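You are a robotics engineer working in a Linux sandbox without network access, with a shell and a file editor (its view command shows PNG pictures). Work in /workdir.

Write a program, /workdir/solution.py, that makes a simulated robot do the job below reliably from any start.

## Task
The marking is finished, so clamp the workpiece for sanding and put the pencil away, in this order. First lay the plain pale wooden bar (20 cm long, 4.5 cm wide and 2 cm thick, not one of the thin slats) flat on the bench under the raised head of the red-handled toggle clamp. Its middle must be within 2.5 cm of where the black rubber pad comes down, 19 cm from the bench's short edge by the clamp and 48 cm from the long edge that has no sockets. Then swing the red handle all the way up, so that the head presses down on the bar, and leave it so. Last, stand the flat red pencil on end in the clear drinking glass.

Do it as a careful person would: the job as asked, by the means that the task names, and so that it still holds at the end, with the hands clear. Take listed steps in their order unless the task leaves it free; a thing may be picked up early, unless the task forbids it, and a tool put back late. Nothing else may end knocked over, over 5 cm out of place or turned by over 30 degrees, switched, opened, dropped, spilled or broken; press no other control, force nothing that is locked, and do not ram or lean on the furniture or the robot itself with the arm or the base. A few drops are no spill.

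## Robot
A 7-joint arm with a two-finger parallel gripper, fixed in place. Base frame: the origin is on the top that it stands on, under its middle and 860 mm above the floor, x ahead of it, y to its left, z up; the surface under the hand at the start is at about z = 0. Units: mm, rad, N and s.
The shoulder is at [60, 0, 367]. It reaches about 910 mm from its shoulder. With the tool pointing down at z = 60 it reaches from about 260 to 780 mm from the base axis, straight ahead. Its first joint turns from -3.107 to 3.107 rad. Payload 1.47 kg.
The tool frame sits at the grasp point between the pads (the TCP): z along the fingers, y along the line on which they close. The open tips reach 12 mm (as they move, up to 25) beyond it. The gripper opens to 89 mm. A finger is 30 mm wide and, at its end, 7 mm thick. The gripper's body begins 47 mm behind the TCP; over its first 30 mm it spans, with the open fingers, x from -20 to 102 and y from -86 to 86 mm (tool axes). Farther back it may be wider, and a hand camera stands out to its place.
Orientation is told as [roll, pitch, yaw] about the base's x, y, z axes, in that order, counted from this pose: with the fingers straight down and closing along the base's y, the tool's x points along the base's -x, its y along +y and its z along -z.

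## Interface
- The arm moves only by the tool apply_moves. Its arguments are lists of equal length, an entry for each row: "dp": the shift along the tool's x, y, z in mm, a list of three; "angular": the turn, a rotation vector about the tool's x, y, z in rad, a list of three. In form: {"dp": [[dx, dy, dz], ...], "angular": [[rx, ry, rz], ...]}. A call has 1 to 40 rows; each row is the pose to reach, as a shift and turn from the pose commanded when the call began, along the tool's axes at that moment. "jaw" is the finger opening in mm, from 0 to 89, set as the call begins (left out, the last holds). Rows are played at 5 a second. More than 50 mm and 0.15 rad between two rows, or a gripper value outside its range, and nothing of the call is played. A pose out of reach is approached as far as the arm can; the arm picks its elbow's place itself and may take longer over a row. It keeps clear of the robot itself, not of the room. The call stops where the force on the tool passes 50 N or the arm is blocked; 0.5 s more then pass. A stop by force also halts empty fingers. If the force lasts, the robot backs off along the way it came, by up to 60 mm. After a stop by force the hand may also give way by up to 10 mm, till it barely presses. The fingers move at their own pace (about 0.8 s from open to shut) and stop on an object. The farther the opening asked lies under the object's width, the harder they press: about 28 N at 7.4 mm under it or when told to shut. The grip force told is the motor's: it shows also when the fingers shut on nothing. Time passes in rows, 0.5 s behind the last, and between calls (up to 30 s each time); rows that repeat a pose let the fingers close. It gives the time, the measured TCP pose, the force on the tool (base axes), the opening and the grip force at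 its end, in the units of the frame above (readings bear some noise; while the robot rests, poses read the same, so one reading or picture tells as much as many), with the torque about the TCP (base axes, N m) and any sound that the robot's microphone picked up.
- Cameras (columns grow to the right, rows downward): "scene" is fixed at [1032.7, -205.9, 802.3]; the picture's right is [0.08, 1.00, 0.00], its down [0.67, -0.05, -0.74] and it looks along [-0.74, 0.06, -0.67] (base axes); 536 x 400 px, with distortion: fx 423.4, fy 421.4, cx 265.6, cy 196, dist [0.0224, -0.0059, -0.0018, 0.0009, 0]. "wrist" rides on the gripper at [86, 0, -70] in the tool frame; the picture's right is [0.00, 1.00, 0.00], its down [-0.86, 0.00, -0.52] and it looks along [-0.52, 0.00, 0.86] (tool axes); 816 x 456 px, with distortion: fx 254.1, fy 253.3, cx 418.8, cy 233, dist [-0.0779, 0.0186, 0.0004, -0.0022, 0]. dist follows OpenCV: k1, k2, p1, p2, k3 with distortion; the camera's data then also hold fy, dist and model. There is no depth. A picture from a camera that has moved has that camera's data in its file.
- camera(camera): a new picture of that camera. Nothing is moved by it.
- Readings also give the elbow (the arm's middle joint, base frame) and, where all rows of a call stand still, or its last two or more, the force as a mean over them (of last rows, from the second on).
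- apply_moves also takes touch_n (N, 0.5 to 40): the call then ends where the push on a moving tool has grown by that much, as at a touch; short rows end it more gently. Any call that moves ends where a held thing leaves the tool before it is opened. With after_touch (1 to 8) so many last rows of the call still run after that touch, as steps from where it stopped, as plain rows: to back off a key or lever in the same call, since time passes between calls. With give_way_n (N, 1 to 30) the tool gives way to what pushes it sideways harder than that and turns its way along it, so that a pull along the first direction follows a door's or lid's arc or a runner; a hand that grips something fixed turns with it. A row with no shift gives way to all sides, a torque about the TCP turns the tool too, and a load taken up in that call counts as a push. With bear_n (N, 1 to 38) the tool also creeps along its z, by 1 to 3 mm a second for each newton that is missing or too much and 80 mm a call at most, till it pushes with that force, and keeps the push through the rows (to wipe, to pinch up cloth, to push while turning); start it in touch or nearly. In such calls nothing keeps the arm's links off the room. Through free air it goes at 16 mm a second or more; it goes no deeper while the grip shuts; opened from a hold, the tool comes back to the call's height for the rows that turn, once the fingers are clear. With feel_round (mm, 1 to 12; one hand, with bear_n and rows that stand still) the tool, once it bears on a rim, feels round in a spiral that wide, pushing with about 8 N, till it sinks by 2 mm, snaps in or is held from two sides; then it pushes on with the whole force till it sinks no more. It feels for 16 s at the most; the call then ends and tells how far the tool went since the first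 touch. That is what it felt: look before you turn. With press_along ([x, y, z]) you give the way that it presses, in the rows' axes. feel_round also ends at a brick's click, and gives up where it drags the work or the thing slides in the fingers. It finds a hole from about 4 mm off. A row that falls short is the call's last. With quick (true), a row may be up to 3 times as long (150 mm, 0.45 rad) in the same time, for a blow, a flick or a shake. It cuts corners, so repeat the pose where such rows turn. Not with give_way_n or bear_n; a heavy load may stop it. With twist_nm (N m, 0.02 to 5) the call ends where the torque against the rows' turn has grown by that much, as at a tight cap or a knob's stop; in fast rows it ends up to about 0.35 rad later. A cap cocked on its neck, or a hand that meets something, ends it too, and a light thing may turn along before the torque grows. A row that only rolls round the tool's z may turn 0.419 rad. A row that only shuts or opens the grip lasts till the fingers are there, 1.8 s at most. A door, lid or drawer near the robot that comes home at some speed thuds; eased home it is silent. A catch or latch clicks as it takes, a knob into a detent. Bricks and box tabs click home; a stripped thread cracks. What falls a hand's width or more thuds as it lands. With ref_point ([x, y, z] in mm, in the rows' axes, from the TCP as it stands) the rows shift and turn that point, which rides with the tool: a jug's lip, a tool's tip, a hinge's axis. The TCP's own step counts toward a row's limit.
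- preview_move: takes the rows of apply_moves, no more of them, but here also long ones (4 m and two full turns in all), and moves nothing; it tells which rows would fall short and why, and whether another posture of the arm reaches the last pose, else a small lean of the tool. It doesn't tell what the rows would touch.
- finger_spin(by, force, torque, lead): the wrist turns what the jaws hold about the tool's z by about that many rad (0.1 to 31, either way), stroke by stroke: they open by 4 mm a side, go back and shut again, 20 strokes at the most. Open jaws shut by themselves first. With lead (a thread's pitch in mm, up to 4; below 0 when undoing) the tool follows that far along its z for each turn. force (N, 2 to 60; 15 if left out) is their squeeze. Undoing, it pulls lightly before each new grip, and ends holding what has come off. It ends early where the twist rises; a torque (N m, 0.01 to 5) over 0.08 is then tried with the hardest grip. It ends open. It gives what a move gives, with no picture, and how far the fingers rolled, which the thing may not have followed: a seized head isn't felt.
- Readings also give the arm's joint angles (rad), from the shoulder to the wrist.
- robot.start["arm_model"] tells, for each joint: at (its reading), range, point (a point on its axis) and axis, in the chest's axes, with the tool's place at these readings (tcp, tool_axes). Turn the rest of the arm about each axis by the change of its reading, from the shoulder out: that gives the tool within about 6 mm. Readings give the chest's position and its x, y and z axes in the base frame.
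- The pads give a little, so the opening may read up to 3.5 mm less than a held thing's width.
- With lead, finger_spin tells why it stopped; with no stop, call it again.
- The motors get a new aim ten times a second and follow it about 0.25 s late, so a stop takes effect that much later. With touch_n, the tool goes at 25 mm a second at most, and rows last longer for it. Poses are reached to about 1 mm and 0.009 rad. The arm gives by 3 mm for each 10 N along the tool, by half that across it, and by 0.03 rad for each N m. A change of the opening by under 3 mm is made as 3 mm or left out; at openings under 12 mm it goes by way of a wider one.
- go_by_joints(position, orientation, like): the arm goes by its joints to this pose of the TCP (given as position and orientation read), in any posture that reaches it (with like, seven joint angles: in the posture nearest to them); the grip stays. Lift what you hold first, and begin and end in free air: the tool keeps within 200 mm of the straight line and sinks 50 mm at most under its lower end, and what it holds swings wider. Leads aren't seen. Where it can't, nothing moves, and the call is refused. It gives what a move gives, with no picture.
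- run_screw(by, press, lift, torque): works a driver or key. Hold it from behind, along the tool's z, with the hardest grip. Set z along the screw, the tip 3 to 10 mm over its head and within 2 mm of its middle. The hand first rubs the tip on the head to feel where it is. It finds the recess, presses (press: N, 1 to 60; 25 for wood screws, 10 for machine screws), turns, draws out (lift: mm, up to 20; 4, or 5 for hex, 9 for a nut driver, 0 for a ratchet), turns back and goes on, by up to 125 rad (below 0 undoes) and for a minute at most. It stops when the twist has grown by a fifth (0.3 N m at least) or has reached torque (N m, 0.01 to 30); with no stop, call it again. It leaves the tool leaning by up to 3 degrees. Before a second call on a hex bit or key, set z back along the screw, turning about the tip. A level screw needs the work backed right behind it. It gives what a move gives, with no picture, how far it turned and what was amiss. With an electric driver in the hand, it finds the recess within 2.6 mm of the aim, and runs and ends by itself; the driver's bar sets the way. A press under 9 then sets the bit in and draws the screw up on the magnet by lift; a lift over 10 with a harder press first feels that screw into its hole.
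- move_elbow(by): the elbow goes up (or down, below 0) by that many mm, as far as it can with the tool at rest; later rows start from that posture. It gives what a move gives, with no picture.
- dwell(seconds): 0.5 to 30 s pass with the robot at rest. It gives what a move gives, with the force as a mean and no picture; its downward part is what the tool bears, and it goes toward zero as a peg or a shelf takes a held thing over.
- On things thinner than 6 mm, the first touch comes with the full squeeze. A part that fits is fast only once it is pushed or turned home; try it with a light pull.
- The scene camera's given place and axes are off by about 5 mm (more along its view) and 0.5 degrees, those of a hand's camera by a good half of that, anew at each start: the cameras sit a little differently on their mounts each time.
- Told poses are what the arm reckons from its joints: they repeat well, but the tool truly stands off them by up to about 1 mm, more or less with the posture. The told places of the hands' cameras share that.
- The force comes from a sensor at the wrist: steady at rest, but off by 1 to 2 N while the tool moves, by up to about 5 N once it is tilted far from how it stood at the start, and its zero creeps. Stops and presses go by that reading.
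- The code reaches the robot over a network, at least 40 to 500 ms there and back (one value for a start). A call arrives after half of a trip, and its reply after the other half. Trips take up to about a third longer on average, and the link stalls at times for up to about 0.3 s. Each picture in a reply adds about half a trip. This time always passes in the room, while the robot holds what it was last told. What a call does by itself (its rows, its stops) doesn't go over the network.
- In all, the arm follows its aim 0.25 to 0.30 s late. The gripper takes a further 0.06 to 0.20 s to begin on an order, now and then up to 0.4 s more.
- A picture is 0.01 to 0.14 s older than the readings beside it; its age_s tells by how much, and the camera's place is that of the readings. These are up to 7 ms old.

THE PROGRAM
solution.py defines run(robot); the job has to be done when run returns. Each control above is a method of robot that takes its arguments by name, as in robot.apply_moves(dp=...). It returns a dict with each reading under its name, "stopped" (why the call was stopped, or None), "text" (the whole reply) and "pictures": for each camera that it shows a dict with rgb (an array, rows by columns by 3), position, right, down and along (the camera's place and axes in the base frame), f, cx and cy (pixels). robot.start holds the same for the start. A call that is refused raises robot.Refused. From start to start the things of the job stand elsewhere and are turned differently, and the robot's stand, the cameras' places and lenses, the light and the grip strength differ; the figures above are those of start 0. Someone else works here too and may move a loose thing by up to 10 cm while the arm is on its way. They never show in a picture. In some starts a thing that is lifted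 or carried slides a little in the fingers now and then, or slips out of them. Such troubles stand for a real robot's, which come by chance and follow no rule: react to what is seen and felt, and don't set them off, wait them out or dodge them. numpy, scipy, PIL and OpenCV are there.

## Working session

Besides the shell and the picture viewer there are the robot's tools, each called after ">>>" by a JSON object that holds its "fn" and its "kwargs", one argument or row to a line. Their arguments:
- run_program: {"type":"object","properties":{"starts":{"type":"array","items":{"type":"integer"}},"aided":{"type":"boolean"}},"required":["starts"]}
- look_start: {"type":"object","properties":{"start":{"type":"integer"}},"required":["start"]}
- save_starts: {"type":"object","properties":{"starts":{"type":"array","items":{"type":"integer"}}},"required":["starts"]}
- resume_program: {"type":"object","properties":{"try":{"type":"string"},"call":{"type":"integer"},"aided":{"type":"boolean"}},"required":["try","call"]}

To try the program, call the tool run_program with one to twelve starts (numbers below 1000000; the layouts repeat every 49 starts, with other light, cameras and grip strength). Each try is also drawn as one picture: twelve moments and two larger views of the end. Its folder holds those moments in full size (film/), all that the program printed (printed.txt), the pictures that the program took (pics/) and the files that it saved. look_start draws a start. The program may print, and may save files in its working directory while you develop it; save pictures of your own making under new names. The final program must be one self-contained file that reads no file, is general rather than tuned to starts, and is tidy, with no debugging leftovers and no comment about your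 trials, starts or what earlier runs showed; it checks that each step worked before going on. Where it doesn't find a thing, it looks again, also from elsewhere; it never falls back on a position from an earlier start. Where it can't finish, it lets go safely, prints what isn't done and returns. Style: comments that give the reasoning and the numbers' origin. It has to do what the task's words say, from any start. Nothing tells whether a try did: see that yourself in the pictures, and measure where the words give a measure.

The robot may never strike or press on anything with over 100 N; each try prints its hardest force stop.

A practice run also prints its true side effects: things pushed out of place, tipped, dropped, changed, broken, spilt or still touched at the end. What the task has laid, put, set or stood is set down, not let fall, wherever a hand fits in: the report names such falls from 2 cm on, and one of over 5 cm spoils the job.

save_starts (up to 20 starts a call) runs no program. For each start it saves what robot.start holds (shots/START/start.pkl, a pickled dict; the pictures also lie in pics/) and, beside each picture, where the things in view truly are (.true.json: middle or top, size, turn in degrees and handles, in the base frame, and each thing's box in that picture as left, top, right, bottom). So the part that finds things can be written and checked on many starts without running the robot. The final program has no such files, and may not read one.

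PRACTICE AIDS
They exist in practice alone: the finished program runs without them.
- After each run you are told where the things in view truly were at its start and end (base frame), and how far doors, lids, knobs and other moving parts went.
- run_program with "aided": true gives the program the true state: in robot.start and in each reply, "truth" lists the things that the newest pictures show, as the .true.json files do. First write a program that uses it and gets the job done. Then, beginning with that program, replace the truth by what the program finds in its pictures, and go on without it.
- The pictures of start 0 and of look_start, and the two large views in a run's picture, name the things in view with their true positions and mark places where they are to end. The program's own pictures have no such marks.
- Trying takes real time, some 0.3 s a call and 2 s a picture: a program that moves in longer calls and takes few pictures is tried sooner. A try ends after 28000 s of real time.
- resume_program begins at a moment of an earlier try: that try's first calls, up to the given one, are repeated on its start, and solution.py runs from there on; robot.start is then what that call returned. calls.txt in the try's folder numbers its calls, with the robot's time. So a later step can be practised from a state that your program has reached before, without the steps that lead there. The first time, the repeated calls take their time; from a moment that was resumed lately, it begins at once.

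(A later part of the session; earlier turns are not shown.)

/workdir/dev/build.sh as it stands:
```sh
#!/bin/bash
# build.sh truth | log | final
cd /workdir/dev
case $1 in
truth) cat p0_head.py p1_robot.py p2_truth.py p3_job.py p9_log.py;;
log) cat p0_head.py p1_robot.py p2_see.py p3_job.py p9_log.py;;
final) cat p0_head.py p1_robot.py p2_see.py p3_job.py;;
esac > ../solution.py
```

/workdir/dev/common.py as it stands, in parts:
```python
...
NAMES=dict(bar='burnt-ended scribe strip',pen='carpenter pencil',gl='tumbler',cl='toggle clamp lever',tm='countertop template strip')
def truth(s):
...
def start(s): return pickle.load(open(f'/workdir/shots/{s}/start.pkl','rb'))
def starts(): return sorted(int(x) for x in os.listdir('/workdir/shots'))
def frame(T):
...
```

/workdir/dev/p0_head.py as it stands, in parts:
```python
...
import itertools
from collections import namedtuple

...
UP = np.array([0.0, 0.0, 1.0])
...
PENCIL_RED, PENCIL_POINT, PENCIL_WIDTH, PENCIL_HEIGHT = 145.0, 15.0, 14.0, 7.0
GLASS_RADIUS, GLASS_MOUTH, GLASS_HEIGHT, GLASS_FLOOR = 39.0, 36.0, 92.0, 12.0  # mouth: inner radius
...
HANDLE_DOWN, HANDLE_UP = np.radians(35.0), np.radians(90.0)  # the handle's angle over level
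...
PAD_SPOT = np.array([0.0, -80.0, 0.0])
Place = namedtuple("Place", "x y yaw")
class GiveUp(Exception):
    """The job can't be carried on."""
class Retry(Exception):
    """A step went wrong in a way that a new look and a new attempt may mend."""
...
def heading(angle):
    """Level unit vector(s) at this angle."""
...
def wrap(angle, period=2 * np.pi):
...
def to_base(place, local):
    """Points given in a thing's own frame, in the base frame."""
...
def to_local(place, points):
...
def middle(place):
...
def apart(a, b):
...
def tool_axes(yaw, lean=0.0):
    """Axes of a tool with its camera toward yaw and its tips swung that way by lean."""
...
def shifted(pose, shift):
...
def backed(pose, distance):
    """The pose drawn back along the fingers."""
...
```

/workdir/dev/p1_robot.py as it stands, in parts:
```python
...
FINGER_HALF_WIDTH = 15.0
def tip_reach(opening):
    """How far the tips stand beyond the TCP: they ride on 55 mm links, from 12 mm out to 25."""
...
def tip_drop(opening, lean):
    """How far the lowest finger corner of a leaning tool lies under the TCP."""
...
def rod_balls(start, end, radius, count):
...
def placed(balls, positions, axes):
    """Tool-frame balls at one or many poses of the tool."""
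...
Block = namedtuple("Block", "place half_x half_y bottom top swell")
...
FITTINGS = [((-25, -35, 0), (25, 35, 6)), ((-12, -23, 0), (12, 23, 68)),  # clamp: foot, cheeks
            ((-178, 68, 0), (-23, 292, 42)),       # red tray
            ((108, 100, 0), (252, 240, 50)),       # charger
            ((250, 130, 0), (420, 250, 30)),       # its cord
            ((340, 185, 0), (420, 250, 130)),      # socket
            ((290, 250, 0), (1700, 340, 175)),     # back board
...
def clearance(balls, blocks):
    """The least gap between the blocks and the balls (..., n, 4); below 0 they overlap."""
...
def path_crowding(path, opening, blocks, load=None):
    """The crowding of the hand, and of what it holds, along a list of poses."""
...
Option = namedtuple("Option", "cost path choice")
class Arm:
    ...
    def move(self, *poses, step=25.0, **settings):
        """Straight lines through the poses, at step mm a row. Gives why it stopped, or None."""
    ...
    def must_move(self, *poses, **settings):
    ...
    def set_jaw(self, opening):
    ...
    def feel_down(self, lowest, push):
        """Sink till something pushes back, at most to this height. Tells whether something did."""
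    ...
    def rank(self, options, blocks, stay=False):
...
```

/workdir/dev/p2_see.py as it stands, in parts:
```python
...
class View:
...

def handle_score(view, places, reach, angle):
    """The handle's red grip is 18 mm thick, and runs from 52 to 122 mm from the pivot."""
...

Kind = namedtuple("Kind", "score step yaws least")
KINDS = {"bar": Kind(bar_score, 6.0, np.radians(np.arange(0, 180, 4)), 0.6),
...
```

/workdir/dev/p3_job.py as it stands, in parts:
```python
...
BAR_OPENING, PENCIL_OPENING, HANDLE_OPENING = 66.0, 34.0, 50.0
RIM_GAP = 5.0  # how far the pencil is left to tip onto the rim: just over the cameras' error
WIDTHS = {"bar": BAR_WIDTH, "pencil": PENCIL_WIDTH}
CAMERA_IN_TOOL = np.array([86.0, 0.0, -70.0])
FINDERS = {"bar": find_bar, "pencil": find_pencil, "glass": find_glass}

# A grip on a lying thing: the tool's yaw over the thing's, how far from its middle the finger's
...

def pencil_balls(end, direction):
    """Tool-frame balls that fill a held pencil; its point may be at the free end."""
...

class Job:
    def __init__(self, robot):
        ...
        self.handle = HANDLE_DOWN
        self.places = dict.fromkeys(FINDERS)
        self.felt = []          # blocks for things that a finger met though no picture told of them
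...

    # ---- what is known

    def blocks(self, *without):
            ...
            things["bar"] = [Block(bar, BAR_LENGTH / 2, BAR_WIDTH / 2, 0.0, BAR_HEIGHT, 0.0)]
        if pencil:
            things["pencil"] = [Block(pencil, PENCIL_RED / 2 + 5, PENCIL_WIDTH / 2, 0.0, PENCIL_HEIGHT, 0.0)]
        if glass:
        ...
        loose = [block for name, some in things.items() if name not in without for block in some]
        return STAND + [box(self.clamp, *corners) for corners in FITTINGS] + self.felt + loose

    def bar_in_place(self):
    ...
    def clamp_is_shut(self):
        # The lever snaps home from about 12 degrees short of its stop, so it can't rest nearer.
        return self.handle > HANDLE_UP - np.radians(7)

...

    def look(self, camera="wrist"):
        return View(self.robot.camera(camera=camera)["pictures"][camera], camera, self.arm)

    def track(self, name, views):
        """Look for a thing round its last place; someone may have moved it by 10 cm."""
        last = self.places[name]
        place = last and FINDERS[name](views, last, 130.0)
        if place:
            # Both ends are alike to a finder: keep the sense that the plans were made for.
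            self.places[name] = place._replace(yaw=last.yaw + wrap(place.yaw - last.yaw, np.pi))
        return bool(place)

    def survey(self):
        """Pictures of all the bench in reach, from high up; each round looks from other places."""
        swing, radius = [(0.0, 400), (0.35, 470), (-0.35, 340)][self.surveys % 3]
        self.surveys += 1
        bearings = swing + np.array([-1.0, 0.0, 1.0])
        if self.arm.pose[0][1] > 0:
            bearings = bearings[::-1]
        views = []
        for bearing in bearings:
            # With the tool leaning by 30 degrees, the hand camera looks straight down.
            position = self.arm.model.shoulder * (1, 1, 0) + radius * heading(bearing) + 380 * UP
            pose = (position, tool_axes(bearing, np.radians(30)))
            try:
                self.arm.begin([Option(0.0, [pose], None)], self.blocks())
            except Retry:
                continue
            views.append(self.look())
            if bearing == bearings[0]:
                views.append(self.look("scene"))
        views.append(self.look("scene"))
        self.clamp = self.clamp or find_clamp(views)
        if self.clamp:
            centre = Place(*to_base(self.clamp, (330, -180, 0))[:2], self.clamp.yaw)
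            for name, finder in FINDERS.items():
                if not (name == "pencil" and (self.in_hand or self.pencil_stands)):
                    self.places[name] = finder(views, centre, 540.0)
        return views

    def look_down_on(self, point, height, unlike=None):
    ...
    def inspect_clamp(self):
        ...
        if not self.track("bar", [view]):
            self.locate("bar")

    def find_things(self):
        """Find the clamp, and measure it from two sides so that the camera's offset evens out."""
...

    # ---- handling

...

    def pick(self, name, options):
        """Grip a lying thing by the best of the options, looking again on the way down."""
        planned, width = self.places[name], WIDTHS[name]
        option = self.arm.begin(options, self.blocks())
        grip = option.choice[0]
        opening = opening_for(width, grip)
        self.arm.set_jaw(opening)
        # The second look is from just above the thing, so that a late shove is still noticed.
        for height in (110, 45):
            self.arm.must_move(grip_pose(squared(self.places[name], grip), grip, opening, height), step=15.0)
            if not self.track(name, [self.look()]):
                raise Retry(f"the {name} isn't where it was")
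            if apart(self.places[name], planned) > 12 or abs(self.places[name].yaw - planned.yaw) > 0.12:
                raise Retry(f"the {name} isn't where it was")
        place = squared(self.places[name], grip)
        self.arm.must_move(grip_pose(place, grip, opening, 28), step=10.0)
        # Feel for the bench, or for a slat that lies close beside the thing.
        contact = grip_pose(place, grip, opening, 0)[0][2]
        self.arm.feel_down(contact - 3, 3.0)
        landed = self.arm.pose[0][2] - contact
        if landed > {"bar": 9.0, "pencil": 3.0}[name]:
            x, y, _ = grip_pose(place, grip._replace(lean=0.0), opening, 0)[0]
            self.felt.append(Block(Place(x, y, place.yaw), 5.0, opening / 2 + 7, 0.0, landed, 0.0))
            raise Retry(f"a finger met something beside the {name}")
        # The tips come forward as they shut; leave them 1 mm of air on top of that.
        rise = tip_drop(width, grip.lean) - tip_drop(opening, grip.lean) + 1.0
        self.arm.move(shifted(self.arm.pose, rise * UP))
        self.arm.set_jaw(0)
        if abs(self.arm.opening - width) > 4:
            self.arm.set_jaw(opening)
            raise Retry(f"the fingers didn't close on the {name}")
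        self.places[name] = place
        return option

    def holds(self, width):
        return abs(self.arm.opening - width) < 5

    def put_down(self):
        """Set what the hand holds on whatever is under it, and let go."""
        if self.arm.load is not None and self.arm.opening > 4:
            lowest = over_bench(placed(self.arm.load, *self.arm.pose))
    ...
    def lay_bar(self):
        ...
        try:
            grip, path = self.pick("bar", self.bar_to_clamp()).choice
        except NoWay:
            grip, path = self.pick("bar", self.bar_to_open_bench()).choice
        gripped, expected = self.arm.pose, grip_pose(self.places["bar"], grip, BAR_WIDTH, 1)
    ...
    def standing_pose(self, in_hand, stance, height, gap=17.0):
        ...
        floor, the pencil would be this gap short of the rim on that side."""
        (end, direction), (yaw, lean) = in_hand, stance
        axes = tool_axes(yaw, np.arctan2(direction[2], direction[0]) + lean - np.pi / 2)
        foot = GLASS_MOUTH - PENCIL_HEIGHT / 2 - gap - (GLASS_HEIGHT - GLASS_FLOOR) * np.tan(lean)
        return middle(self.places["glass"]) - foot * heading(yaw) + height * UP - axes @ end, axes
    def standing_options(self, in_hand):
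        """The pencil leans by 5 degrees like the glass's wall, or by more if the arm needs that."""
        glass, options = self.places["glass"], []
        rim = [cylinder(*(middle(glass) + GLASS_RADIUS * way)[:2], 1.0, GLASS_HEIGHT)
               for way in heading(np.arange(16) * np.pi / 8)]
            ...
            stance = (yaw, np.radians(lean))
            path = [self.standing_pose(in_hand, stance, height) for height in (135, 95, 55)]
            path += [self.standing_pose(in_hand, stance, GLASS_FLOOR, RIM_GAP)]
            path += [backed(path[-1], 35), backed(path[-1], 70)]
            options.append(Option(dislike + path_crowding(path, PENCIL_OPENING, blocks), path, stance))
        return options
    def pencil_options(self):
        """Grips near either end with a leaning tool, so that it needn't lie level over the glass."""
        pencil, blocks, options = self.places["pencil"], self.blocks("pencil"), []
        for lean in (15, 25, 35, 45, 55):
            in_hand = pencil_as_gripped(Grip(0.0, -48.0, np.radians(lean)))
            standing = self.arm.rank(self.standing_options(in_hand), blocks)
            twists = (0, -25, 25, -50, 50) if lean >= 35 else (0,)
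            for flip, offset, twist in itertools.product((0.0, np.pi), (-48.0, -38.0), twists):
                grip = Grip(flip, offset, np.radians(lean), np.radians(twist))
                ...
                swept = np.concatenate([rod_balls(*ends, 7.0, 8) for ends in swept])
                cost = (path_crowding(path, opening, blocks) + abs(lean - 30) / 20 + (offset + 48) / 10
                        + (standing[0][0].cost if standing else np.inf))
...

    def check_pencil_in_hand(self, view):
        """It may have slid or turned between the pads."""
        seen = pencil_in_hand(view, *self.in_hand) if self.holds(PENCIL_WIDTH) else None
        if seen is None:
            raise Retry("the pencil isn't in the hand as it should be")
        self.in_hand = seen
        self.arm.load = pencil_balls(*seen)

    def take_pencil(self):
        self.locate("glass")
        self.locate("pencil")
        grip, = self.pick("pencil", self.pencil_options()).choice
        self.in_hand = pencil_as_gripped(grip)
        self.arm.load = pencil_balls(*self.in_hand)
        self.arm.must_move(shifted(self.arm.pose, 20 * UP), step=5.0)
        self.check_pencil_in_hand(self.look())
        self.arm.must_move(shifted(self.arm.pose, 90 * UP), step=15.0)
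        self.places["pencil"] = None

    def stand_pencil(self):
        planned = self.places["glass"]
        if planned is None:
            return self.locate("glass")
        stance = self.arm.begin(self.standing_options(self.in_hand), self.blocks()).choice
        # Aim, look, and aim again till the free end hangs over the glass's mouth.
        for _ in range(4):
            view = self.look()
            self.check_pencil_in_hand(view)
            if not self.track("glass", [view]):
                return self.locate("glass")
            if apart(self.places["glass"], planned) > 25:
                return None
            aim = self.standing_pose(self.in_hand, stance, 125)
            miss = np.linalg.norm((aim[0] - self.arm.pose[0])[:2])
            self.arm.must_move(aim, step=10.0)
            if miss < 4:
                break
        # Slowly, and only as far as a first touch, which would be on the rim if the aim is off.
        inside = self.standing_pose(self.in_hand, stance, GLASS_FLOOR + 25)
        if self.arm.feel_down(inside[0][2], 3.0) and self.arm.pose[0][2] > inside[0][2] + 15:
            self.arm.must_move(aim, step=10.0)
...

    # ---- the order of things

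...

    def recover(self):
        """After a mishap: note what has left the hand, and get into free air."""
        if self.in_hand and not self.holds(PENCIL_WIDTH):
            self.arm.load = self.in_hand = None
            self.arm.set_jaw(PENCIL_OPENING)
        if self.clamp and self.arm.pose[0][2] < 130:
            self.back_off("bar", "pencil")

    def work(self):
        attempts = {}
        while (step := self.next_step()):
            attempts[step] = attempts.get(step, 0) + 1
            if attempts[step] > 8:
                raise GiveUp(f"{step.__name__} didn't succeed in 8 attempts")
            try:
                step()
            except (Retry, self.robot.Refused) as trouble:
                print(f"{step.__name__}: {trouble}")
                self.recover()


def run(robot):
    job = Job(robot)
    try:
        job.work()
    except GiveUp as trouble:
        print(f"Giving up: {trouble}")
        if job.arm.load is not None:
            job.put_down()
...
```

```bash
cd /workdir/dev; python3 - <<'E'
s=open('p2_see.py').read()
i=s.index('Kind = namedtuple(')
s=s[:i]+'''# How a thing is searched for: its score, the rough grid, and the least score that counts from
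# close by. That lies between what the thing itself and what the slats, tray and stains score.
Kind = namedtuple("Kind", "score step yaws least")
KINDS = {"bar": Kind(bar_score, 6.0, np.radians(np.arange(0, 180, 4)), 0.62),
         "pencil": Kind(pencil_score, 6.0, np.radians(np.arange(0, 180, 5)), 0.72),
         "glass": Kind(glass_score, 2.0, [0.0], 0.52),
         "clamp": Kind(clamp_score, 6.0, np.radians(np.arange(0, 360, 6)), 0.62)}


def spots_round(centre, radius, step):
    """A grid of points (x, y) that fills a circle."""
    offsets = np.stack(np.meshgrid(*[np.arange(-radius, radius, step)] * 2), -1).reshape(-1, 2)
    return offsets[np.hypot(*offsets.T) < radius] + centre[:2]


def in_batches(function, places):
    return np.concatenate([function(places[i:i + 8000]) for i in range(0, len(places), 8000)] + [[]])


def climb(score, start, reach):
    """From a place up to the nearest top of score(places, reach), on ever finer grids."""
    best = np.array(start, float)
    grid = np.array(list(itertools.product((0, -1, 1, -2, 2), repeat=3))) * (0.6, 0.6, 0.006) * reach
    for shrink in (1, 0.5, 0.25, 0.125):
        scores = score(best + shrink * grid, reach)
        best = best + shrink * grid[scores.argmax()]
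    return float(scores.max()), Place(*best)


def sightings(name, view, spots):
    """The likeliest places of a thing round these spots (x, y), with their scores, best first."""
    kind = KINDS[name]
    score = functools.partial(kind.score, view)
    places = np.c_[spots, np.zeros(len(spots))]
    column, row = view.pixels(places).T
    rows, columns = view.maps["light"].shape
    places = places[(column > 0) & (column < columns) & (row > -60) & (row < rows)]
    if name == "clamp":
        places = places[in_batches(functools.partial(grey_patch_score, view), places) > 0.35]
    places = np.c_[np.repeat(places[:, :2], len(kind.yaws), 0), np.tile(kind.yaws, len(places))]
    scores = in_batches(lambda some: score(some, kind.step), places)
    found = []
    while len(found) < 6 and (scores > 0).any():
        rough = places[scores.argmax()]
        scores[np.hypot(*(places - rough)[:, :2].T) < 20] = 0
        _, place = climb(score, rough, 4.0)
        # Long edges fit anywhere along them, and faint ends don't show on the rough grid.
        line = place + np.arange(-50, 51)[:, None] * heading(place.yaw)
        found.append(climb(score, line[score(line, 2.5).argmax()], 2.0))
    return sorted(found, reverse=True)


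def leads(name, views, spots):
    """The three places where a thing most likely is, from far away. Pictures that agree add up."""
    seen = [(score - KINDS[name].least + 0.25, view.hand is not None, place)
            for view in views for score, place in sightings(name, view, spots)]
    seen = [sighting for sighting in seen if sighting[0] > 0]
    ranked = []
    while seen and len(ranked) < 3:
        groups = [[s for s in seen if apart(s[2], place) < 25] for _, _, place in seen]
        best = max(groups, key=lambda group: sum(s[0] ** 2 for s in group))
        # The hand camera is nearer and its own place better known, so it is the one to go by.
        ranked.append(max(best, key=lambda s: s[0] + 0.2 * s[1])[2])
        seen = [s for s in seen if s not in best]
    return ranked


def recognise(name, view, spots, known=None):
    """A thing's place round these spots, or None.

    Where it was known to lie a moment ago, less evidence will do: the fingers and their shadow
    may cover some of it."""
    found = sightings(name, view, spots)
    if known:
        score = functools.partial(KINDS[name].score, view)
        fit, place = climb(score, climb(score, known, 4.0)[1], 2.0)
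        found.append((fit + 0.15, place))
    fit, place = max(found, default=(0.0, None))
    return place if fit >= KINDS[name].least else None


def halfway(a, b):
    return Place((a.x + b.x) / 2, (a.y + b.y) / 2, a.yaw + wrap(b.yaw - a.yaw) / 2)


def handle_angle(view, clamp):
    """The handle's angle over level, or None if it isn't seen."""
    angles = np.radians(np.arange(30, 96))
    scores = [handle_score(view, np.array([clamp]), 4.0, angle)[0] for angle in angles]
    if max(scores) < 0.6:
        return None
    # From above, the first 20 degrees run along the line of sight: they are taken for the stop.
    angle = angles[np.argmax(scores)]
    return min(angle, HANDLE_UP) if angle > HANDLE_DOWN + np.radians(20) else HANDLE_DOWN


# The pencil in the hand: its free length from the pads' lowest corner on, and its angle from the
# tool's x toward its z.
Held = namedtuple("Held", "free tilt")


def held_line(held):
    """The free end of the held pencil's red part and its direction, in the tool's frame."""
    direction = heading(held.tilt)[..., [0, 2, 1]]
    # The corner is 1 mm over the bench as the fingers shut, so 2.5 mm under the pencil's axis.
    corner = (-FINGER_HALF_WIDTH + 1.5, 0, tip_reach(PENCIL_WIDTH) - 2)
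    return corner + np.asarray(held.free)[..., None] * direction, direction


def pencil_in_hand(view, last):
    """How the pencil sits in the hand, or None if it isn't seen there.

    It can slide and turn between the pads. A shift to the side takes up the camera's own offset."""
    position, axes = view.hand[0]
    frees, tilts, sides = np.array(list(itertools.product(
        last.free + np.arange(-33, 34, 1.5), last.tilt + np.radians(np.arange(-30, 31, 1.5)), range(-5, 6)))).T
    ends, directions = held_line(Held(frees, tilts))
    outline = outline_probes(PENCIL_RED, PENCIL_WIDTH, 0, (-1.5, 1.5))
    along, aside = outline[..., 0, None, None], outline[..., 1, None, None]
    probes = ends + (along - PENCIL_RED / 2) * directions + (aside + sides[:, None]) * (0, 1, 0)
    inside, outside = np.moveaxis(view.at("red", position + np.moveaxis(probes, 3, 0) @ axes.T), 1, 0)
    scores = outline_score(inside - outside, 1.0)
    if scores.max() < 0.4:
        return None
    return Held(*np.average([frees, tilts], 1, np.exp(40 * (scores - scores.max()))))


def pencil_in_glass(views, glass):
    """Whether all views show red along one line from the glass's floor up through its mouth."""
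    feet, mouths = spots_round(middle(glass), 30.0, 5.0), spots_round(middle(glass), GLASS_MOUTH, 4.0)
    feet, mouths = np.insert(feet, 2, GLASS_FLOOR, 1), np.insert(mouths, 2, GLASS_HEIGHT, 1)
    ways = (mouths[:, None] - feet).reshape(-1, 1, 3)
    ways /= np.linalg.norm(ways, axis=2, keepdims=True)
    probes = np.tile(feet, (len(mouths), 1))[:, None] + np.linspace(0.15, 0.9, 8)[:, None] * PENCIL_RED * ways
    # Most probes fall on the bench, so their median is the wood's own redness.
    reds = [view.at("red", probes) for view in views]
    scores = [agreement(red - np.nanmedian(red) - 0.2, 0.3, hidden=0.5) for red in reds]
    return bool(np.min(scores, 0).max() > 0.7)


'''
s=s.replace('''def handle_score(''','''def grey_patch_score(view, places):
    """A cheap hint of the foot, whichever way it is turned."""
    grey = view.read("grey", places, np.array([20, 60])[:, None, None] * heading(np.arange(12) * np.pi / 6))
    return agreement(grey[:, 0] - grey[:, 1], 0.2)


def handle_score(''',1)
open('p2_see.py','w').write(s)

s=open('p3_job.py').read()
def rep(a,b):
    global s
    assert s.count(a)==1,(s.count(a),a)
    s=s.replace(a,b)
def span(a,b,new):
    global s
    i=s.index(a); j=s.index(b,i); s=s[:i]+new+s[j:]
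rep('''FINDERS = {"bar": find_bar, "pencil": find_pencil, "glass": find_glass}
''','''LOOSE_THINGS = ("bar", "pencil", "glass")
SHOVE = 130.0  # how far round its last place a thing is looked for: someone may move it by 10 cm
''')
span('def pencil_balls(','class Job:','''def pencil_balls(held):
    """Tool-frame balls that fill a held pencil; its point may be at the free end."""
    end, direction = held_line(held)
    return rod_balls(end - PENCIL_RED * direction, end + (PENCIL_POINT - 5) * direction, 5.0, 10)


def pencil_as_gripped(grip):
    return Held(PENCIL_RED / 2 - grip.offset, grip.lean)


''')
span('        self.places = dict.fromkeys(FINDERS)','    # ---- what is known','''        self.places = dict.fromkeys(LOOSE_THINGS)  # as last seen
        self.leads = {name: [] for name in LOOSE_THINGS}  # other places where a thing may be
        self.felt = {name: [] for name in WIDTHS}  # blocks for what a finger met beside a thing
        self.in_hand = None      # how the pencil is held
        self.sight_error = None  # by how much the camera misjudges that
        self.taken_at = None     # the pose in which the pencil was gripped
        self.pencil_stands = False
        self.surveys = 0

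''')
rep('''+ self.felt + loose
''','''+ sum(self.felt.values(), loose)

    def open_bench(self, name, centre, radius):
        """The spots round a point at which a loose thing can lie: on the bench, not in a fitting."""
        spots = spots_round(centre, radius, KINDS[name].step)
        u, v, _ = to_local(self.clamp, np.insert(spots, 2, 0, 1)).T
        free = (u > -190) & (v > -560) & (v < 250)  # the task's distances give the bench's edges
        for low, high in FITTINGS:
            free &= (u < low[0]) | (u > high[0]) | (v < low[1]) | (v > high[1])
        return spots[free]
''')
rep("HANDLE_UP - np.radians(7)","HANDLE_UP - np.radians(9)")
span('    def look(self, camera','    # ---- handling','''    def look(self, camera="wrist"):
        picture = self.robot.camera(camera=camera)["pictures"][camera]
        return View(picture, (self.arm.pose, self.arm.opening) if camera == "wrist" else None)

    def follow(self, name, view):
        """Where a thing is now that was seen a moment ago, or None."""
        last = self.places[name]
        place = recognise(name, view, self.open_bench(name, middle(last), SHOVE), known=last)
        # Both ends look alike: keep the sense that the plans were made for.
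        return place and place._replace(yaw=last.yaw + wrap(place.yaw - last.yaw, np.pi))

    def survey(self):
        """Pictures of all the bench in reach, from high up; each round looks from other places.

        With the hand turned aside, the picture's long way takes in the stand's foot too."""
        bearings, radius, aside = [((-1.0, 0.0, 1.0), 400, 0.0), ((-1.4, -0.5, 0.4, 1.3), 400, np.pi / 2),
                                   ((-1.4, -0.5, 0.5, 1.4), 470, 0.0)][self.surveys % 3]
        self.surveys += 1
        views = []
        for bearing in bearings[::-1] if self.arm.pose[0][1] > 0 else bearings:
            # With the tool leaning by 30 degrees, the hand camera looks straight down.
            position = self.arm.model.shoulder * (1, 1, 0) + radius * heading(bearing) + 380 * UP
            options = [Option(0.0, [(position, tool_axes(bearing + way * aside, np.radians(30)))], None)
                       for way in (1, -1)]
            try:
                self.arm.begin(options, self.blocks())
            except NoWay:
                continue
            views.append(self.look())
            # With the arm at either side, the fixed camera sees what the arm hid at the other.
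            if bearing in (bearings[0], bearings[-1]):
                views.append(self.look("scene"))
        return views

    def note_leads(self, name, views):
        centre = to_base(self.clamp, (330, -150, 0))  # the middle of the bench's free half
        self.leads[name] = leads(name, views, self.open_bench(name, centre, 700.0))
        self.places[name] = self.leads[name].pop(0) if self.leads[name] else None

    def look_down_on(self, point, height, unlike=None):
        """A picture from about straight above a point; with unlike, with the hand turned from that view."""
        blocks, options = self.blocks(), []
        outward = heading(np.arctan2(*(point - self.arm.model.shoulder)[1::-1]))
        for yaw, lean, out, higher in itertools.product(np.arange(12) * np.pi / 6, (15, 30), (0, 70, -70), (0, 60)):
            axes = tool_axes(yaw, np.radians(lean))
            eye = point * (1, 1, 0) + out * outward + (height + higher) * UP
            path = [(eye - axes @ CAMERA_IN_TOOL, axes)]
            # The less the tool leans, the farther from the fingers is the point in the picture.
            cost = lean / 20 + abs(out) / 50 + higher / 60 + path_crowding(path, self.arm.opening, blocks, self.arm.load)
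            if unlike:
                cost += 1.5 * (1 + axes[:, 1] @ unlike.hand[0][1][:, 1])
            options.append(Option(cost, path, None))
        self.arm.begin(options, blocks)
        return self.look()

    def see_close(self, name, guess):
        """A view from above a guessed place, and where it shows the thing (or None)."""
        for _ in range(2):
            view = self.look_down_on(middle(guess), 330)
            place = recognise(name, view, self.open_bench(name, middle(guess), SHOVE))
            if place is None or apart(place, guess) < 60:
                break
            guess = place
        return view, place

    def locate(self, name):
        """Make sure of a thing's place from close by; search the bench if it isn't there."""
        for searches_left in (2, 1, 0):
            for guess in filter(None, [self.places[name]] + self.leads[name]):
                try:
                    view, place = self.see_close(name, guess)
                except NoWay:
                    continue
                if place:
                    if name in self.felt and apart(place, guess) > 20:
                        self.felt[name] = []
                    self.places[name], self.leads[name] = place, []
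                    return view
            if searches_left:
                self.note_leads(name, self.survey())
        raise Retry(f"the {name} isn't seen")

    def measure_glass(self):
        """Two pictures with the hand turned half round, so that the camera's offset evens out."""
        first = self.locate("glass")
        second = self.look_down_on(middle(self.places["glass"]) + 50 * first.hand[0][1][:, 1], 330, unlike=first)
        place = self.follow("glass", second)
        if place:
            self.places["glass"] = halfway(place, self.places["glass"]) if apart(place, self.places["glass"]) < 15 else place
        return first, second

    def inspect_clamp(self):
        """See how the lever stands and where the bar lies."""
        view = self.look_down_on(to_base(self.clamp, (0, -40, 0)), 320)
        angle = handle_angle(view, self.clamp)
        if angle is None:
            angle = handle_angle(self.look_down_on(to_base(self.clamp, (80, 20, 0)), 350, unlike=view), self.clamp)
        if angle is None:
            raise Retry("the clamp's lever isn't seen")
        self.handle = angle
        place = self.follow("bar", view)
        if place:
            self.places["bar"] = place
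        else:
            self.locate("bar")

    def measure_clamp(self, guess):
        """The clamp's place from two pictures with the hand turned half round, or None."""
        view, places = None, []
        for _ in range(2):
            view = self.look_down_on(middle(guess), 330, unlike=view)
            guess = recognise("clamp", view, spots_round(middle(guess), 60.0, KINDS["clamp"].step))
            if guess is None:
                return None
            places.append(guess)
        return halfway(*places)

    def find_things(self):
        self.arm.set_jaw(89)
        views = self.survey()
        for guess in leads("clamp", views, spots_round(self.arm.model.shoulder, 950.0, KINDS["clamp"].step)):
            try:
                self.clamp = self.measure_clamp(guess)
            except NoWay:
                continue
            if self.clamp:
                break
        else:
            raise Retry("the clamp isn't seen")
        for name in LOOSE_THINGS:
            self.note_leads(name, views)

''')
span('    def pick(self, name, options):','    def holds(self','''    def pick(self, name, options):
        """Grip a lying thing by the best of the options, looking again on the way down."""
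        planned, width = self.places[name], WIDTHS[name]
        option = self.arm.begin(options, self.blocks())
        grip = option.choice[0]
        opening = opening_for(width, grip)
        self.arm.set_jaw(opening)
        # The second look is from just above the thing, so that a late shove is still noticed.
        for height in (110, 45):
            self.arm.must_move(grip_pose(squared(self.places[name], grip), grip, opening, height), step=15.0)
            seen = self.follow(name, self.look())
            along, across, _ = to_local(planned, middle(seen or planned))
            if seen is None or abs(along) > 20 or abs(across) > 12 or abs(seen.yaw - planned.yaw) > 0.12:
                self.places[name] = seen or planned
                raise Retry(f"the {name} isn't where it was")
            # From this low its sides are seen better than from above, but its ends worse.
            self.places[name] = Place(*to_base(seen, (-along, 0, 0))[:2], seen.yaw)
        place = squared(self.places[name], grip)
        self.arm.must_move(grip_pose(place, grip, opening, 28), step=10.0)
        # Feel for the bench, or for a slat (5 mm) that lies close beside the thing. The pencil is
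        # too thin to be gripped from a slat's top, unless it lies on that slat.
        contact = grip_pose(place, grip, opening, 0)[0][2]
        self.arm.feel_down(contact - 3, 3.0)
        landed = self.arm.pose[0][2] - contact
        if landed > (3.0 if name == "pencil" and not self.felt[name] else 9.0):
            x, y, _ = grip_pose(place, grip._replace(lean=0.0), opening, 0)[0]
            self.felt[name].append(Block(Place(x, y, place.yaw), 5.0, opening / 2 + 7, 0.0, landed, 0.0))
            raise Retry(f"a finger met something beside the {name}")
        # The tips come forward as they shut; leave them 1 mm of air on top of that.
        rise = tip_drop(width, grip.lean) - tip_drop(opening, grip.lean) + 1.0
        self.arm.move(shifted(self.arm.pose, rise * UP))
        self.arm.set_jaw(0)
        self.places[name] = place
        view = self.look()
        seen = self.follow(name, view)
        if not self.holds(width) or (seen and apart(seen, place) > 25):
            self.arm.set_jaw(opening)
            raise Retry(f"the fingers didn't close on the {name} as planned")
        return option.choice, view

''')
rep('return abs(self.arm.opening - width) < 5','''# The pads give, so the opening reads up to 3.5 mm under the width.
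        return -4.5 < self.arm.opening - width < 3''')
rep('''        self.locate("bar")
        self.check_glass()
        if self''','''        # The glass is the one loose thing that is tall enough to be knocked over in passing.
        self.locate("glass")
        self.locate("bar")
        if self''')
rep('grip, path = self.pick("bar", self.bar_to_clamp()).choice','(grip, path), _ = self.pick("bar", self.bar_to_clamp())')
rep('grip, path = self.pick("bar", self.bar_to_open_bench()).choice','(grip, path), _ = self.pick("bar", self.bar_to_open_bench())')
rep('''        (end, direction), (yaw, lean) = in_hand, stance
        axes = tool_axes(yaw, np.arctan2(direction[2], direction[0]) + lean - np.pi / 2)
''','''        (end, _), (yaw, lean) = held_line(in_hand), stance
        axes = tool_axes(yaw, in_hand.tilt + lean - np.pi / 2)
''')
rep('''        """The pencil leans by 5 degrees like the glass's wall, or by more if the arm needs that."""''','''        """The pencil leans by 5 degrees like the glass's wall, or by more if the arm needs that.

        Each way begins 70 mm short of the glass, where the camera has the whole rim in view."""''')
rep('''            path = [self.standing_pose(in_hand, stance, height) for height in (135, 95, 55)]
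''','''            path = [shifted(self.standing_pose(in_hand, stance, height), -70 * heading(yaw)) for height in (145, 115)]
            path += [self.standing_pose(in_hand, stance, height) for height in (OVER_RIM, 95, 55)]
''')
rep("options.append(Option(dislike + path_crowding(path, PENCIL_OPENING, blocks), path, stance))","""cost = (dislike + path_crowding(path, PENCIL_OPENING, blocks)
                    + path_crowding(path[:2], PENCIL_WIDTH, blocks, pencil_balls(in_hand)))
            options.append(Option(cost, path, stance))""")
rep('''RIM_GAP = 5.0''','''OVER_RIM = 130.0  # a height for the pencil's end that clears the rim even with its point and a slide
RIM_GAP = 5.0''')
rep('''        """Grips near either end with a leaning tool, so that it needn't lie level over the glass."""''','''        """Grips near either end with a leaning tool, so that the hand needn't lie level over the
        glass. From 35 degrees on, the hand camera also sees the pencil's free end."""''')
rep("for lean in (15, 25, 35, 45, 55):","for lean in (35, 45, 55):")
rep('''            twists = (0, -25, 25, -50, 50) if lean >= 35 else (0,)
''','')
rep("(-48.0, -38.0), twists):","(-48.0, -38.0), (0, -25, 25, -50, 50)):")
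rep("abs(lean - 30) / 20","(lean - 35) / 20")
span('    def check_pencil_in_hand(','    # ---- the order of things','''    def check_pencil_in_hand(self, view):
        """It may have slid or turned between the pads. If the picture doesn't tell, touch will."""
        if not self.holds(PENCIL_WIDTH):
            raise Retry("the pencil has slipped")
        seen = pencil_in_hand(view, self.in_hand)
        if seen:
            self.in_hand = Held(*(seen - self.sight_error))
            self.arm.load = pencil_balls(self.in_hand)

    def take_pencil(self):
        # A pencil that has slipped from the hand may have landed in the glass.
        self.pencil_stands = pencil_in_glass(self.measure_glass(), self.places["glass"])
        if self.pencil_stands:
            return
        self.locate("pencil")
        (grip,), view = self.pick("pencil", self.pencil_options())
        self.in_hand, self.taken_at = pencil_as_gripped(grip), self.arm.pose
        # While it lies on the bench, its seat is known better than the camera can tell.
        self.sight_error = np.subtract(pencil_in_hand(view, self.in_hand) or self.in_hand, self.in_hand)
        self.arm.load = pencil_balls(self.in_hand)
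        self.arm.must_move(shifted(self.arm.pose, 20 * UP), step=5.0)
        self.check_pencil_in_hand(self.look())
        self.arm.must_move(shifted(self.arm.pose, 90 * UP), step=15.0)

    def face_glass(self):
        """Bring the pencil upright to just short of the glass. Gives the stance and the view."""
        option = self.arm.begin(self.standing_options(self.in_hand), self.blocks())
        self.arm.must_move(option.path[1], step=10.0)
        view = self.look()
        self.check_pencil_in_hand(view)
        return option.choice, view

    def stand_pencil(self):
        stance, view = self.face_glass()
        # This slanted view is only good for telling whether the glass has been moved.
        seen = self.follow("glass", view)
        if seen is None or apart(seen, self.places["glass"]) > 15:
            self.measure_glass()
            stance, _ = self.face_glass()
        aim = self.standing_pose(self.in_hand, stance, OVER_RIM)
        self.arm.must_move(shifted(aim, -60 * heading(stance[0])), aim, step=10.0)
        self.check_pencil_in_hand(self.look())
        aim = self.standing_pose(self.in_hand, stance, OVER_RIM)
        self.arm.must_move(aim, step=10.0)
        # Slowly, and only as far as a first touch, which would be on the rim if the aim is off.
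        inside = self.standing_pose(self.in_hand, stance, GLASS_FLOOR + 25)[0][2]
        met_rim = self.arm.feel_down(inside, 3.0) and self.arm.pose[0][2] > inside + 15
        if not met_rim:
            # Glass is slippery: only close to the wall does the pencil stay steep once it is let go.
            self.arm.move(self.standing_pose(self.in_hand, stance, GLASS_FLOOR + 25, RIM_GAP), step=2.0, touch_n=2.5)
        if met_rim or not self.arm.feel_down(inside - 42, 3.0):
            self.arm.must_move((np.r_[self.arm.pose[0][:2], aim[0][2]], aim[1]), step=6.0)
            raise Retry("the pencil didn't find the glass's floor")
        self.arm.set_jaw(PENCIL_OPENING)
        self.arm.load = self.in_hand = self.places["pencil"] = None
        self.arm.move(backed(self.arm.pose, 70), step=8.0)
        self.pencil_stands = True
        views = self.look(), self.look_down_on(middle(self.places["glass"]), 400)
        self.places["glass"] = self.follow("glass", views[1]) or self.places["glass"]
        self.pencil_stands = pencil_in_glass(views, self.places["glass"])

    def put_pencil_back(self):
        """Lay it where it was taken from, which is known to be free and in reach."""
        path = [shifted(self.taken_at, height * UP) for height in (110, 50)]
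        self.arm.begin([Option(0.0, path, None)], self.blocks())
        self.arm.must_move(path[-1], step=10.0, touch_n=3.0)
        self.put_down()

''')
span('    def recover(self):','def run(robot):','''    def recover(self):
        """After a mishap: empty the hand and get it into free air."""
        if self.in_hand and self.holds(PENCIL_WIDTH):
            self.put_pencil_back()
        if self.in_hand:
            # The arm stops when a thing leaves the hand, so it has fallen about here.
            x, y, _ = placed(self.arm.load, *self.arm.pose)[:, :3].mean(0)
            self.places["pencil"] = Place(x, y, 0.0)
            self.arm.load = self.in_hand = None
            self.arm.set_jaw(PENCIL_OPENING)
        if self.clamp and self.arm.pose[0][2] < 130:
            self.back_off("bar", "pencil")

    def work(self):
        attempts, shaken = Counter(), False
        while (step := self.recover if shaken else self.next_step()):
            attempts[step] += 1
            if attempts[step] > (30 if shaken else 8):
                raise GiveUp(f"{step.__name__} didn't succeed")
            try:
                step()
                shaken = False
            except (Retry, self.robot.Refused) as trouble:
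                print(f"{step.__name__}: {trouble}")
                shaken = True


''')
rep('''        if pencil:
            things["pencil"]''','''        if pencil and not self.in_hand:
            things["pencil"]''')
open('p3_job.py','w').write(s)
s=open('p0_head.py').read().replace("from collections import namedtuple","from collections import Counter, namedtuple"); open('p0_head.py','w').write(s)
E
cat > t_plan2.py <<'E'
import time,sys
exec(''.join(open('/workdir/dev/'+f).read() for f in('p0_head.py','p1_robot.py','p2_see.py','p3_job.py')))
from common import start,truth,starts,NAMES
NM=dict(bar='bar',pencil='pen',glass='gl')
class R: pass
what=sys.argv[1]
n=f=0
for s in [int(x) for x in sys.argv[2:]] or starts():
    r=R(); r.start=start(s); T=truth(s); j=Job(r); c=T[NAMES['cl']]; j.clamp=Place(c['pivot'][0],c['pivot'][1],np.arctan2(c['axis'][1],c['axis'][0]))
    for k in j.places: t=T[NAMES[NM[k]]]; j.places[k]=Place(t['centre'][0],t['centre'][1],np.radians(t['yaw']))
    if what!='bar': j.places['bar']=Place(*to_base(j.clamp,PAD_SPOT)[:2],j.clamp.yaw); j.handle=HANDLE_UP
    p0=j.places[what]; out=np.arctan2(p0.y,p0.x-60); res=[]
    for a,d in ((0,0),(0,95),(.8,95),(np.pi,95),(-.8,95),(2.3,95)):
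        p=Place(p0.x+d*np.cos(out+a),p0.y+d*np.sin(out+a),p0.yaw); j.places[what]=p
        half=dict(bar=90,pencil=62,glass=0)[what]; rad=dict(bar=22,pencil=7,glass=39)[what]
        balls=rod_balls(to_base(p,(-half,0,10)),to_base(p,(half,0,10)),rad,9)
        u,v,_=to_local(j.clamp,middle(p))
        if d and (clearance(balls,j.blocks(what))<3 or u<-170 or v<-535): continue
        if what=='bar':
            rk=j.arm.rank(j.bar_to_clamp(),j.blocks()); tag=''
            if not rk: rk=j.arm.rank(j.bar_to_open_bench(),j.blocks()); tag='open'
        else: rk=j.arm.rank(j.pencil_options(),j.blocks()); tag=''
        n+=1
        if not rk or rk[0][0].cost>9: f+=not rk; res.append((round(np.degrees(a)),d,round(np.hypot(p.x-60,p.y)),tag,round(rk[0][0].cost,1) if rk else None))
    if res: print(s,res,flush=True)
print(what,n,'cases',f,'fail')
E
export OMP_NUM_THREADS=1; python3 t_plan2.py pencil > /tmp/p1 2>&1 & python3 t_plan2.py glass > /tmp/p2 2>&1; wait; cat /tmp/p1 /tmp/p2; ./build.sh log; python3 -m pyflakes ../solution.py 2>&1 | head
```

```text
pencil 187 cases 0 fail
glass 175 cases 0 fail
python3.13: No module named pyflakes
```

>>> {"fn": "run_program", "kwargs": {
  "starts": [0,2,5,9],
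  "aided": true
}}

```text
start 0: the program ran to its end; ended at 192 s after 115 calls; force stops 0; side effects: none; picture: runs/013_start0/film.png
truly, at the start (base frame, mm): burnt-ended scribe strip middle [291.0, 16.0, 10.0], turned -45.0 degrees; fitter's bench top top [750.0, -382.0, 0.0], turned -45.0 degrees; toggle clamp lever middle [313.0, 256.0, 80.0], turned to -0.0 degrees (shut 0.0, open 55.0); carpenter pencil middle [423.0, -320.0, 4.0], turned 45.0 degrees; tumbler middle [528.0, -474.0, 46.0], turned 125.0 degrees; countertop template strip middle [497.0, -167.0, 3.0], turned -45.0 degrees; screwdriver bit middle [556.0, -315.0, 19.0], turned to 0.0 degrees (shut 0.0, open 360.0); screwdriver direction switch middle [612.0, -354.0, 42.0], slid to 8.0 (shut 0.0, open 16.0); glue gun switch middle [797.0, -45.0, 211.0], slid to 0.0 (shut 0.0, open 12.0); hot glue gun trigger middle [781.0, -94.0, 146.0], turned to -0.0 degrees (shut 0.0, open 18.0); left cleat screw middle [706.0, -269.0, 46.0], slid to 0.0 (shut 0.0, open 17.0)
truly, at the end (base frame, mm): burnt-ended scribe strip middle [240.0, 186.0, 9.0], turned -45.0 degrees; fitter's bench top top [750.0, -382.0, 0.0], turned -45.0 degrees; toggle clamp lever middle [285.0, 228.0, 83.0], turned to 54.1 degrees (shut 0.0, open 55.0); carpenter pencil middle [552.0, -458.0, 82.0], turned -146.0 degrees; tumbler middle [528.0, -474.0, 46.0], turned 125.0 degrees; screwdriver direction switch middle [612.0, -354.0, 42.0], slid to 8.0 (shut 0.0, open 16.0); push-start screwdriver middle [647.0, -374.0, 19.0], turned 142.0 degrees; screwdriver bit middle [556.0, -315.0, 19.0], turned to 0.0 degrees (shut 0.0, open 360.0); left cleat screw middle [706.0, -269.0, 46.0], slid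 to 0.0 (shut 0.0, open 17.0); screwdriver cell middle [733.0, -430.0, 19.0], turned 147.0 degrees; middle cleat screw middle [781.0, -350.0, 46.0], slid to 0.0 (shut 0.0, open 17.0); island cleat middle [781.0, -350.0, 19.0], turned -47.0 degrees; spare sanding plate middle [782.0, -541.0, 2.0], turned -38.0 degrees; countertop template strip middle [497.0, -167.0, 3.0], turned -45.0 degrees; right cleat screw middle [857.0, -430.0, 29.0], slid to 17.2 (shut 0.0, open 17.0); hot glue gun trigger middle [781.0, -94.0, 146.0], turned to -0.0 degrees (shut 0.0, open 18.0)
truly, parts that move: toggle clamp lever turns from 0 (shut) to 55 (open) degrees: -0 at the start, -0 to 54.2 on the way, 54.1 at the end; screwdriver bit turns from 0 (shut) to 360 (open) degrees: 0 at the start, 0 to 0 on the way, 0 at the end; screwdriver direction switch slides from 0 (shut) to 16 (open) mm: 8 at the start, 8 to 8 on the way, 8 at the end; glue gun switch slides from 0 (shut) to 12 (open) mm: 0 at the start, 0 to 0 on the way, 0 at the end; hot glue gun trigger turns from 0 (shut) to 18 (open) degrees: -0 at the start, -0 to -0 on the way, -0 at the end; left cleat screw slides from 0 (shut) to 17 (open) mm: 0 at the start, 0 to 0 on the way, 0 at the end; outlet test button slides from 0 (shut) to 3 (open) mm: -0 at the start, -0 to -0 on the way, -0 at the end; outlet reset button slides from 0 (shut) to 3 (open) mm: -0 at the start, -0 to -0 on the way, -0 at the end
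The job is done.
cpu 16

start 2: the program ran to its end; ended at 242 s after 179 calls; force stops 0; side effects: none; picture: runs/013_start2/film.png
truly, at the start (base frame, mm): burnt-ended scribe strip middle [313.0, -370.0, 10.0], turned 180.0 degrees; fitter's bench top top [0.0, -260.0, 0.0], turned 180.0 degrees; toggle clamp lever middle [760.0, -403.0, 80.0], turned to -0.0 degrees (shut 0.0, open 55.0); carpenter pencil middle [630.0, 25.0, 4.0], turned -138.0 degrees; tumbler middle [238.0, -104.0, 46.0], turned -57.0 degrees; glue gun switch middle [204.0, -531.0, 211.0], slid to 0.0 (shut 0.0, open 12.0); countertop template strip middle [330.0, -269.0, 3.0], turned 180.0 degrees; hot glue gun middle [191.0, -512.0, 130.0], turned -160.0 degrees; screwdriver bit middle [184.0, -170.0, 19.0], turned to 0.0 degrees (shut 0.0, open 360.0)
truly, at the end (base frame, mm): burnt-ended scribe strip middle [756.0, -304.0, 10.0], turned 180.0 degrees; fitter's bench top top [0.0, -260.0, 0.0], turned 180.0 degrees; toggle clamp lever middle [760.0, -403.0, 80.0], turned to -0.0 degrees (shut 0.0, open 55.0); carpenter pencil middle [630.0, 25.0, 4.0], turned -138.0 degrees; tumbler middle [238.0, -104.0, 46.0], turned -57.0 degrees; short drawer pull middle [811.0, -559.0, 10.0], turned -90.0 degrees; short drawer pull middle [853.0, -560.0, 10.0], turned -90.0 degrees; battery charger middle [580.0, -550.0, 24.0], turned 180.0 degrees; pull tray middle [860.0, -560.0, 20.0], turned -90.0 degrees; short drawer pull middle [892.0, -561.0, 10.0], turned -90.0 degrees; charger cord middle [431.0, -545.0, 12.0]; charger plug middle [380.0, -584.0, 38.0], turned 180.0 degrees; countertop template strip middle [330.0, -269.0, 3.0], turned 180.0 degrees
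truly, parts that move: toggle clamp lever turns from 0 (shut) to 55 (open) degrees: -0 at the start, -0 to -0 on the way, -0 at the end; glue gun switch slides from 0 (shut) to 12 (open) mm: 0 at the start, 0 to 0 on the way, 0 at the end; screwdriver bit turns from 0 (shut) to 360 (open) degrees: 0 at the start, 0 to 0 on the way, 0 at the end; left cleat screw slides from 0 (shut) to 17 (open) mm: 0 at the start, 0 to 0 on the way, 0 at the end; screwdriver direction switch slides from 0 (shut) to 16 (open) mm: 8 at the start, 8 to 8 on the way, 8 at the end; outlet reset button slides from 0 (shut) to 3 (open) mm: -0 at the start, -0 to -0 on the way, -0 at the end; outlet test button slides from 0 (shut) to 3 (open) mm: -0 at the start, -0 to -0 on the way, -0 at the end; middle cleat screw slides from 0 (shut) to 17 (open) mm: 0 at the start, 0 to 0 on the way, 0 at the end
shut_clamp: the fingers didn't close on the handle
shut_clamp: the fingers didn't close on the handle
shut_clamp: the fingers didn't close on the handle
shut_clamp: the fingers didn't close on the handle
shut_clamp: the fingers didn't close on the handle
shut_clamp: the fingers didn't close on the handle
shut_clamp: the fingers didn't close on the handle
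shut_clamp: the fingers didn't close on the handle
Giving up: shut_clamp didn't succeed
Not done: shutting the clamp, standing the pencil in the glass
cpu 28

start 5: the program ran to its end; ended at 194 s after 117 calls; force stops 0; side effects: none; picture: runs/013_start5/film.png
truly, at the start (base frame, mm): burnt-ended scribe strip middle [421.0, 72.0, 10.0], turned -45.0 degrees; fitter's bench top top [785.0, -346.0, 0.0], turned -45.0 degrees; toggle clamp lever middle [348.0, 292.0, 80.0], turned to -0.0 degrees (shut 0.0, open 55.0); carpenter pencil middle [401.0, -293.0, 4.0], turned 120.0 degrees; tumbler middle [534.0, -491.0, 46.0], turned 169.0 degrees; countertop template strip middle [516.0, -225.0, 3.0], turned -45.0 degrees; glue gun switch middle [832.0, -10.0, 211.0], slid to 0.0 (shut 0.0, open 12.0)
truly, at the end (base frame, mm): burnt-ended scribe strip middle [275.0, 219.0, 9.0], turned -45.0 degrees; toggle clamp lever middle [320.0, 264.0, 83.0], turned to 54.1 degrees (shut 0.0, open 55.0); carpenter pencil middle [523.0, -520.0, 84.0], turned -108.0 degrees; tumbler middle [534.0, -491.0, 46.0], turned 169.0 degrees; screwdriver direction switch middle [647.0, -319.0, 42.0], slid to 8.0 (shut 0.0, open 16.0); screwdriver bit middle [591.0, -280.0, 19.0], turned to 0.0 degrees (shut 0.0, open 360.0); push-start screwdriver middle [682.0, -339.0, 19.0], turned 142.0 degrees; countertop template strip middle [516.0, -225.0, 3.0], turned -45.0 degrees; screwdriver cell middle [768.0, -394.0, 19.0], turned 147.0 degrees
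truly, parts that move: toggle clamp lever turns from 0 (shut) to 55 (open) degrees: -0 at the start, -0 to 54.2 on the way, 54.1 at the end; glue gun switch slides from 0 (shut) to 12 (open) mm: 0 at the start, 0 to 0 on the way, 0 at the end; hot glue gun trigger turns from 0 (shut) to 18 (open) degrees: -0 at the start, -0 to -0 on the way, -0 at the end; screwdriver bit turns from 0 (shut) to 360 (open) degrees: 0 at the start, 0 to 0 on the way, 0 at the end; screwdriver direction switch slides from 0 (shut) to 16 (open) mm: 8 at the start, 8 to 8 on the way, 8 at the end; outlet test button slides from 0 (shut) to 3 (open) mm: -0 at the start, -0 to -0 on the way, -0 at the end; outlet reset button slides from 0 (shut) to 3 (open) mm: -0 at the start, -0 to -0 on the way, -0 at the end; left cleat screw slides from 0 (shut) to 17 (open) mm: 0 at the start, 0 to 0 on the way, 0 at the end
  #86 stand_pencil/face_glass/begin/travel go_by_joints REFUSED it found no way there; nothing moved
The job is done.
cpu 17

start 9: the program ran to its end; ended at 244 s after 148 calls; force stops 0; side effects: none; picture: runs/013_start9/film.png
truly, at the start (base frame, mm): burnt-ended scribe strip middle [346.0, 96.0, 10.0], turned 135.0 degrees; fitter's bench top top [-255.0, 382.0, 0.0], turned 135.0 degrees; toggle clamp lever middle [182.0, -256.0, 80.0], turned to -0.0 degrees (shut 0.0, open 55.0); carpenter pencil middle [402.0, 207.0, 4.0], turned -115.0 degrees; tumbler middle [180.0, 453.0, 46.0], turned 153.0 degrees
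truly, at the end (base frame, mm): burnt-ended scribe strip middle [251.0, -179.0, 9.0], turned 135.0 degrees; fitter's bench top top [-255.0, 382.0, 0.0], turned 135.0 degrees; toggle clamp lever middle [210.0, -228.0, 83.0], turned to 54.1 degrees (shut 0.0, open 55.0); carpenter pencil middle [210.0, 460.0, 84.0], turned -168.0 degrees; tumbler middle [180.0, 453.0, 46.0], turned 153.0 degrees; countertop template strip middle [79.0, 197.0, 3.0], turned 135.0 degrees; screwdriver bit middle [-61.0, 315.0, 19.0], turned to 0.0 degrees (shut 0.0, open 360.0); screwdriver direction switch middle [-117.0, 354.0, 42.0], slid to 8.0 (shut 0.0, open 16.0)
truly, parts that move: toggle clamp lever turns from 0 (shut) to 55 (open) degrees: -0 at the start, -0 to 54.1 on the way, 54.1 at the end; outlet test button slides from 0 (shut) to 3 (open) mm: -0 at the start, -0 to -0 on the way, -0 at the end; screwdriver bit turns from 0 (shut) to 360 (open) degrees: 0 at the start, 0 to 0 on the way, 0 at the end; screwdriver direction switch slides from 0 (shut) to 16 (open) mm: 8 at the start, 8 to 8 on the way, 8 at the end; outlet reset button slides from 0 (shut) to 3 (open) mm: -0 at the start, -0 to -0 on the way, -0 at the end; left cleat screw slides from 0 (shut) to 17 (open) mm: 0 at the start, 0 to 0 on the way, 0 at the end
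lay_bar: the bar isn't where it was
shut_clamp: the fingers didn't close on the handle
The job is done.
cpu 18
```

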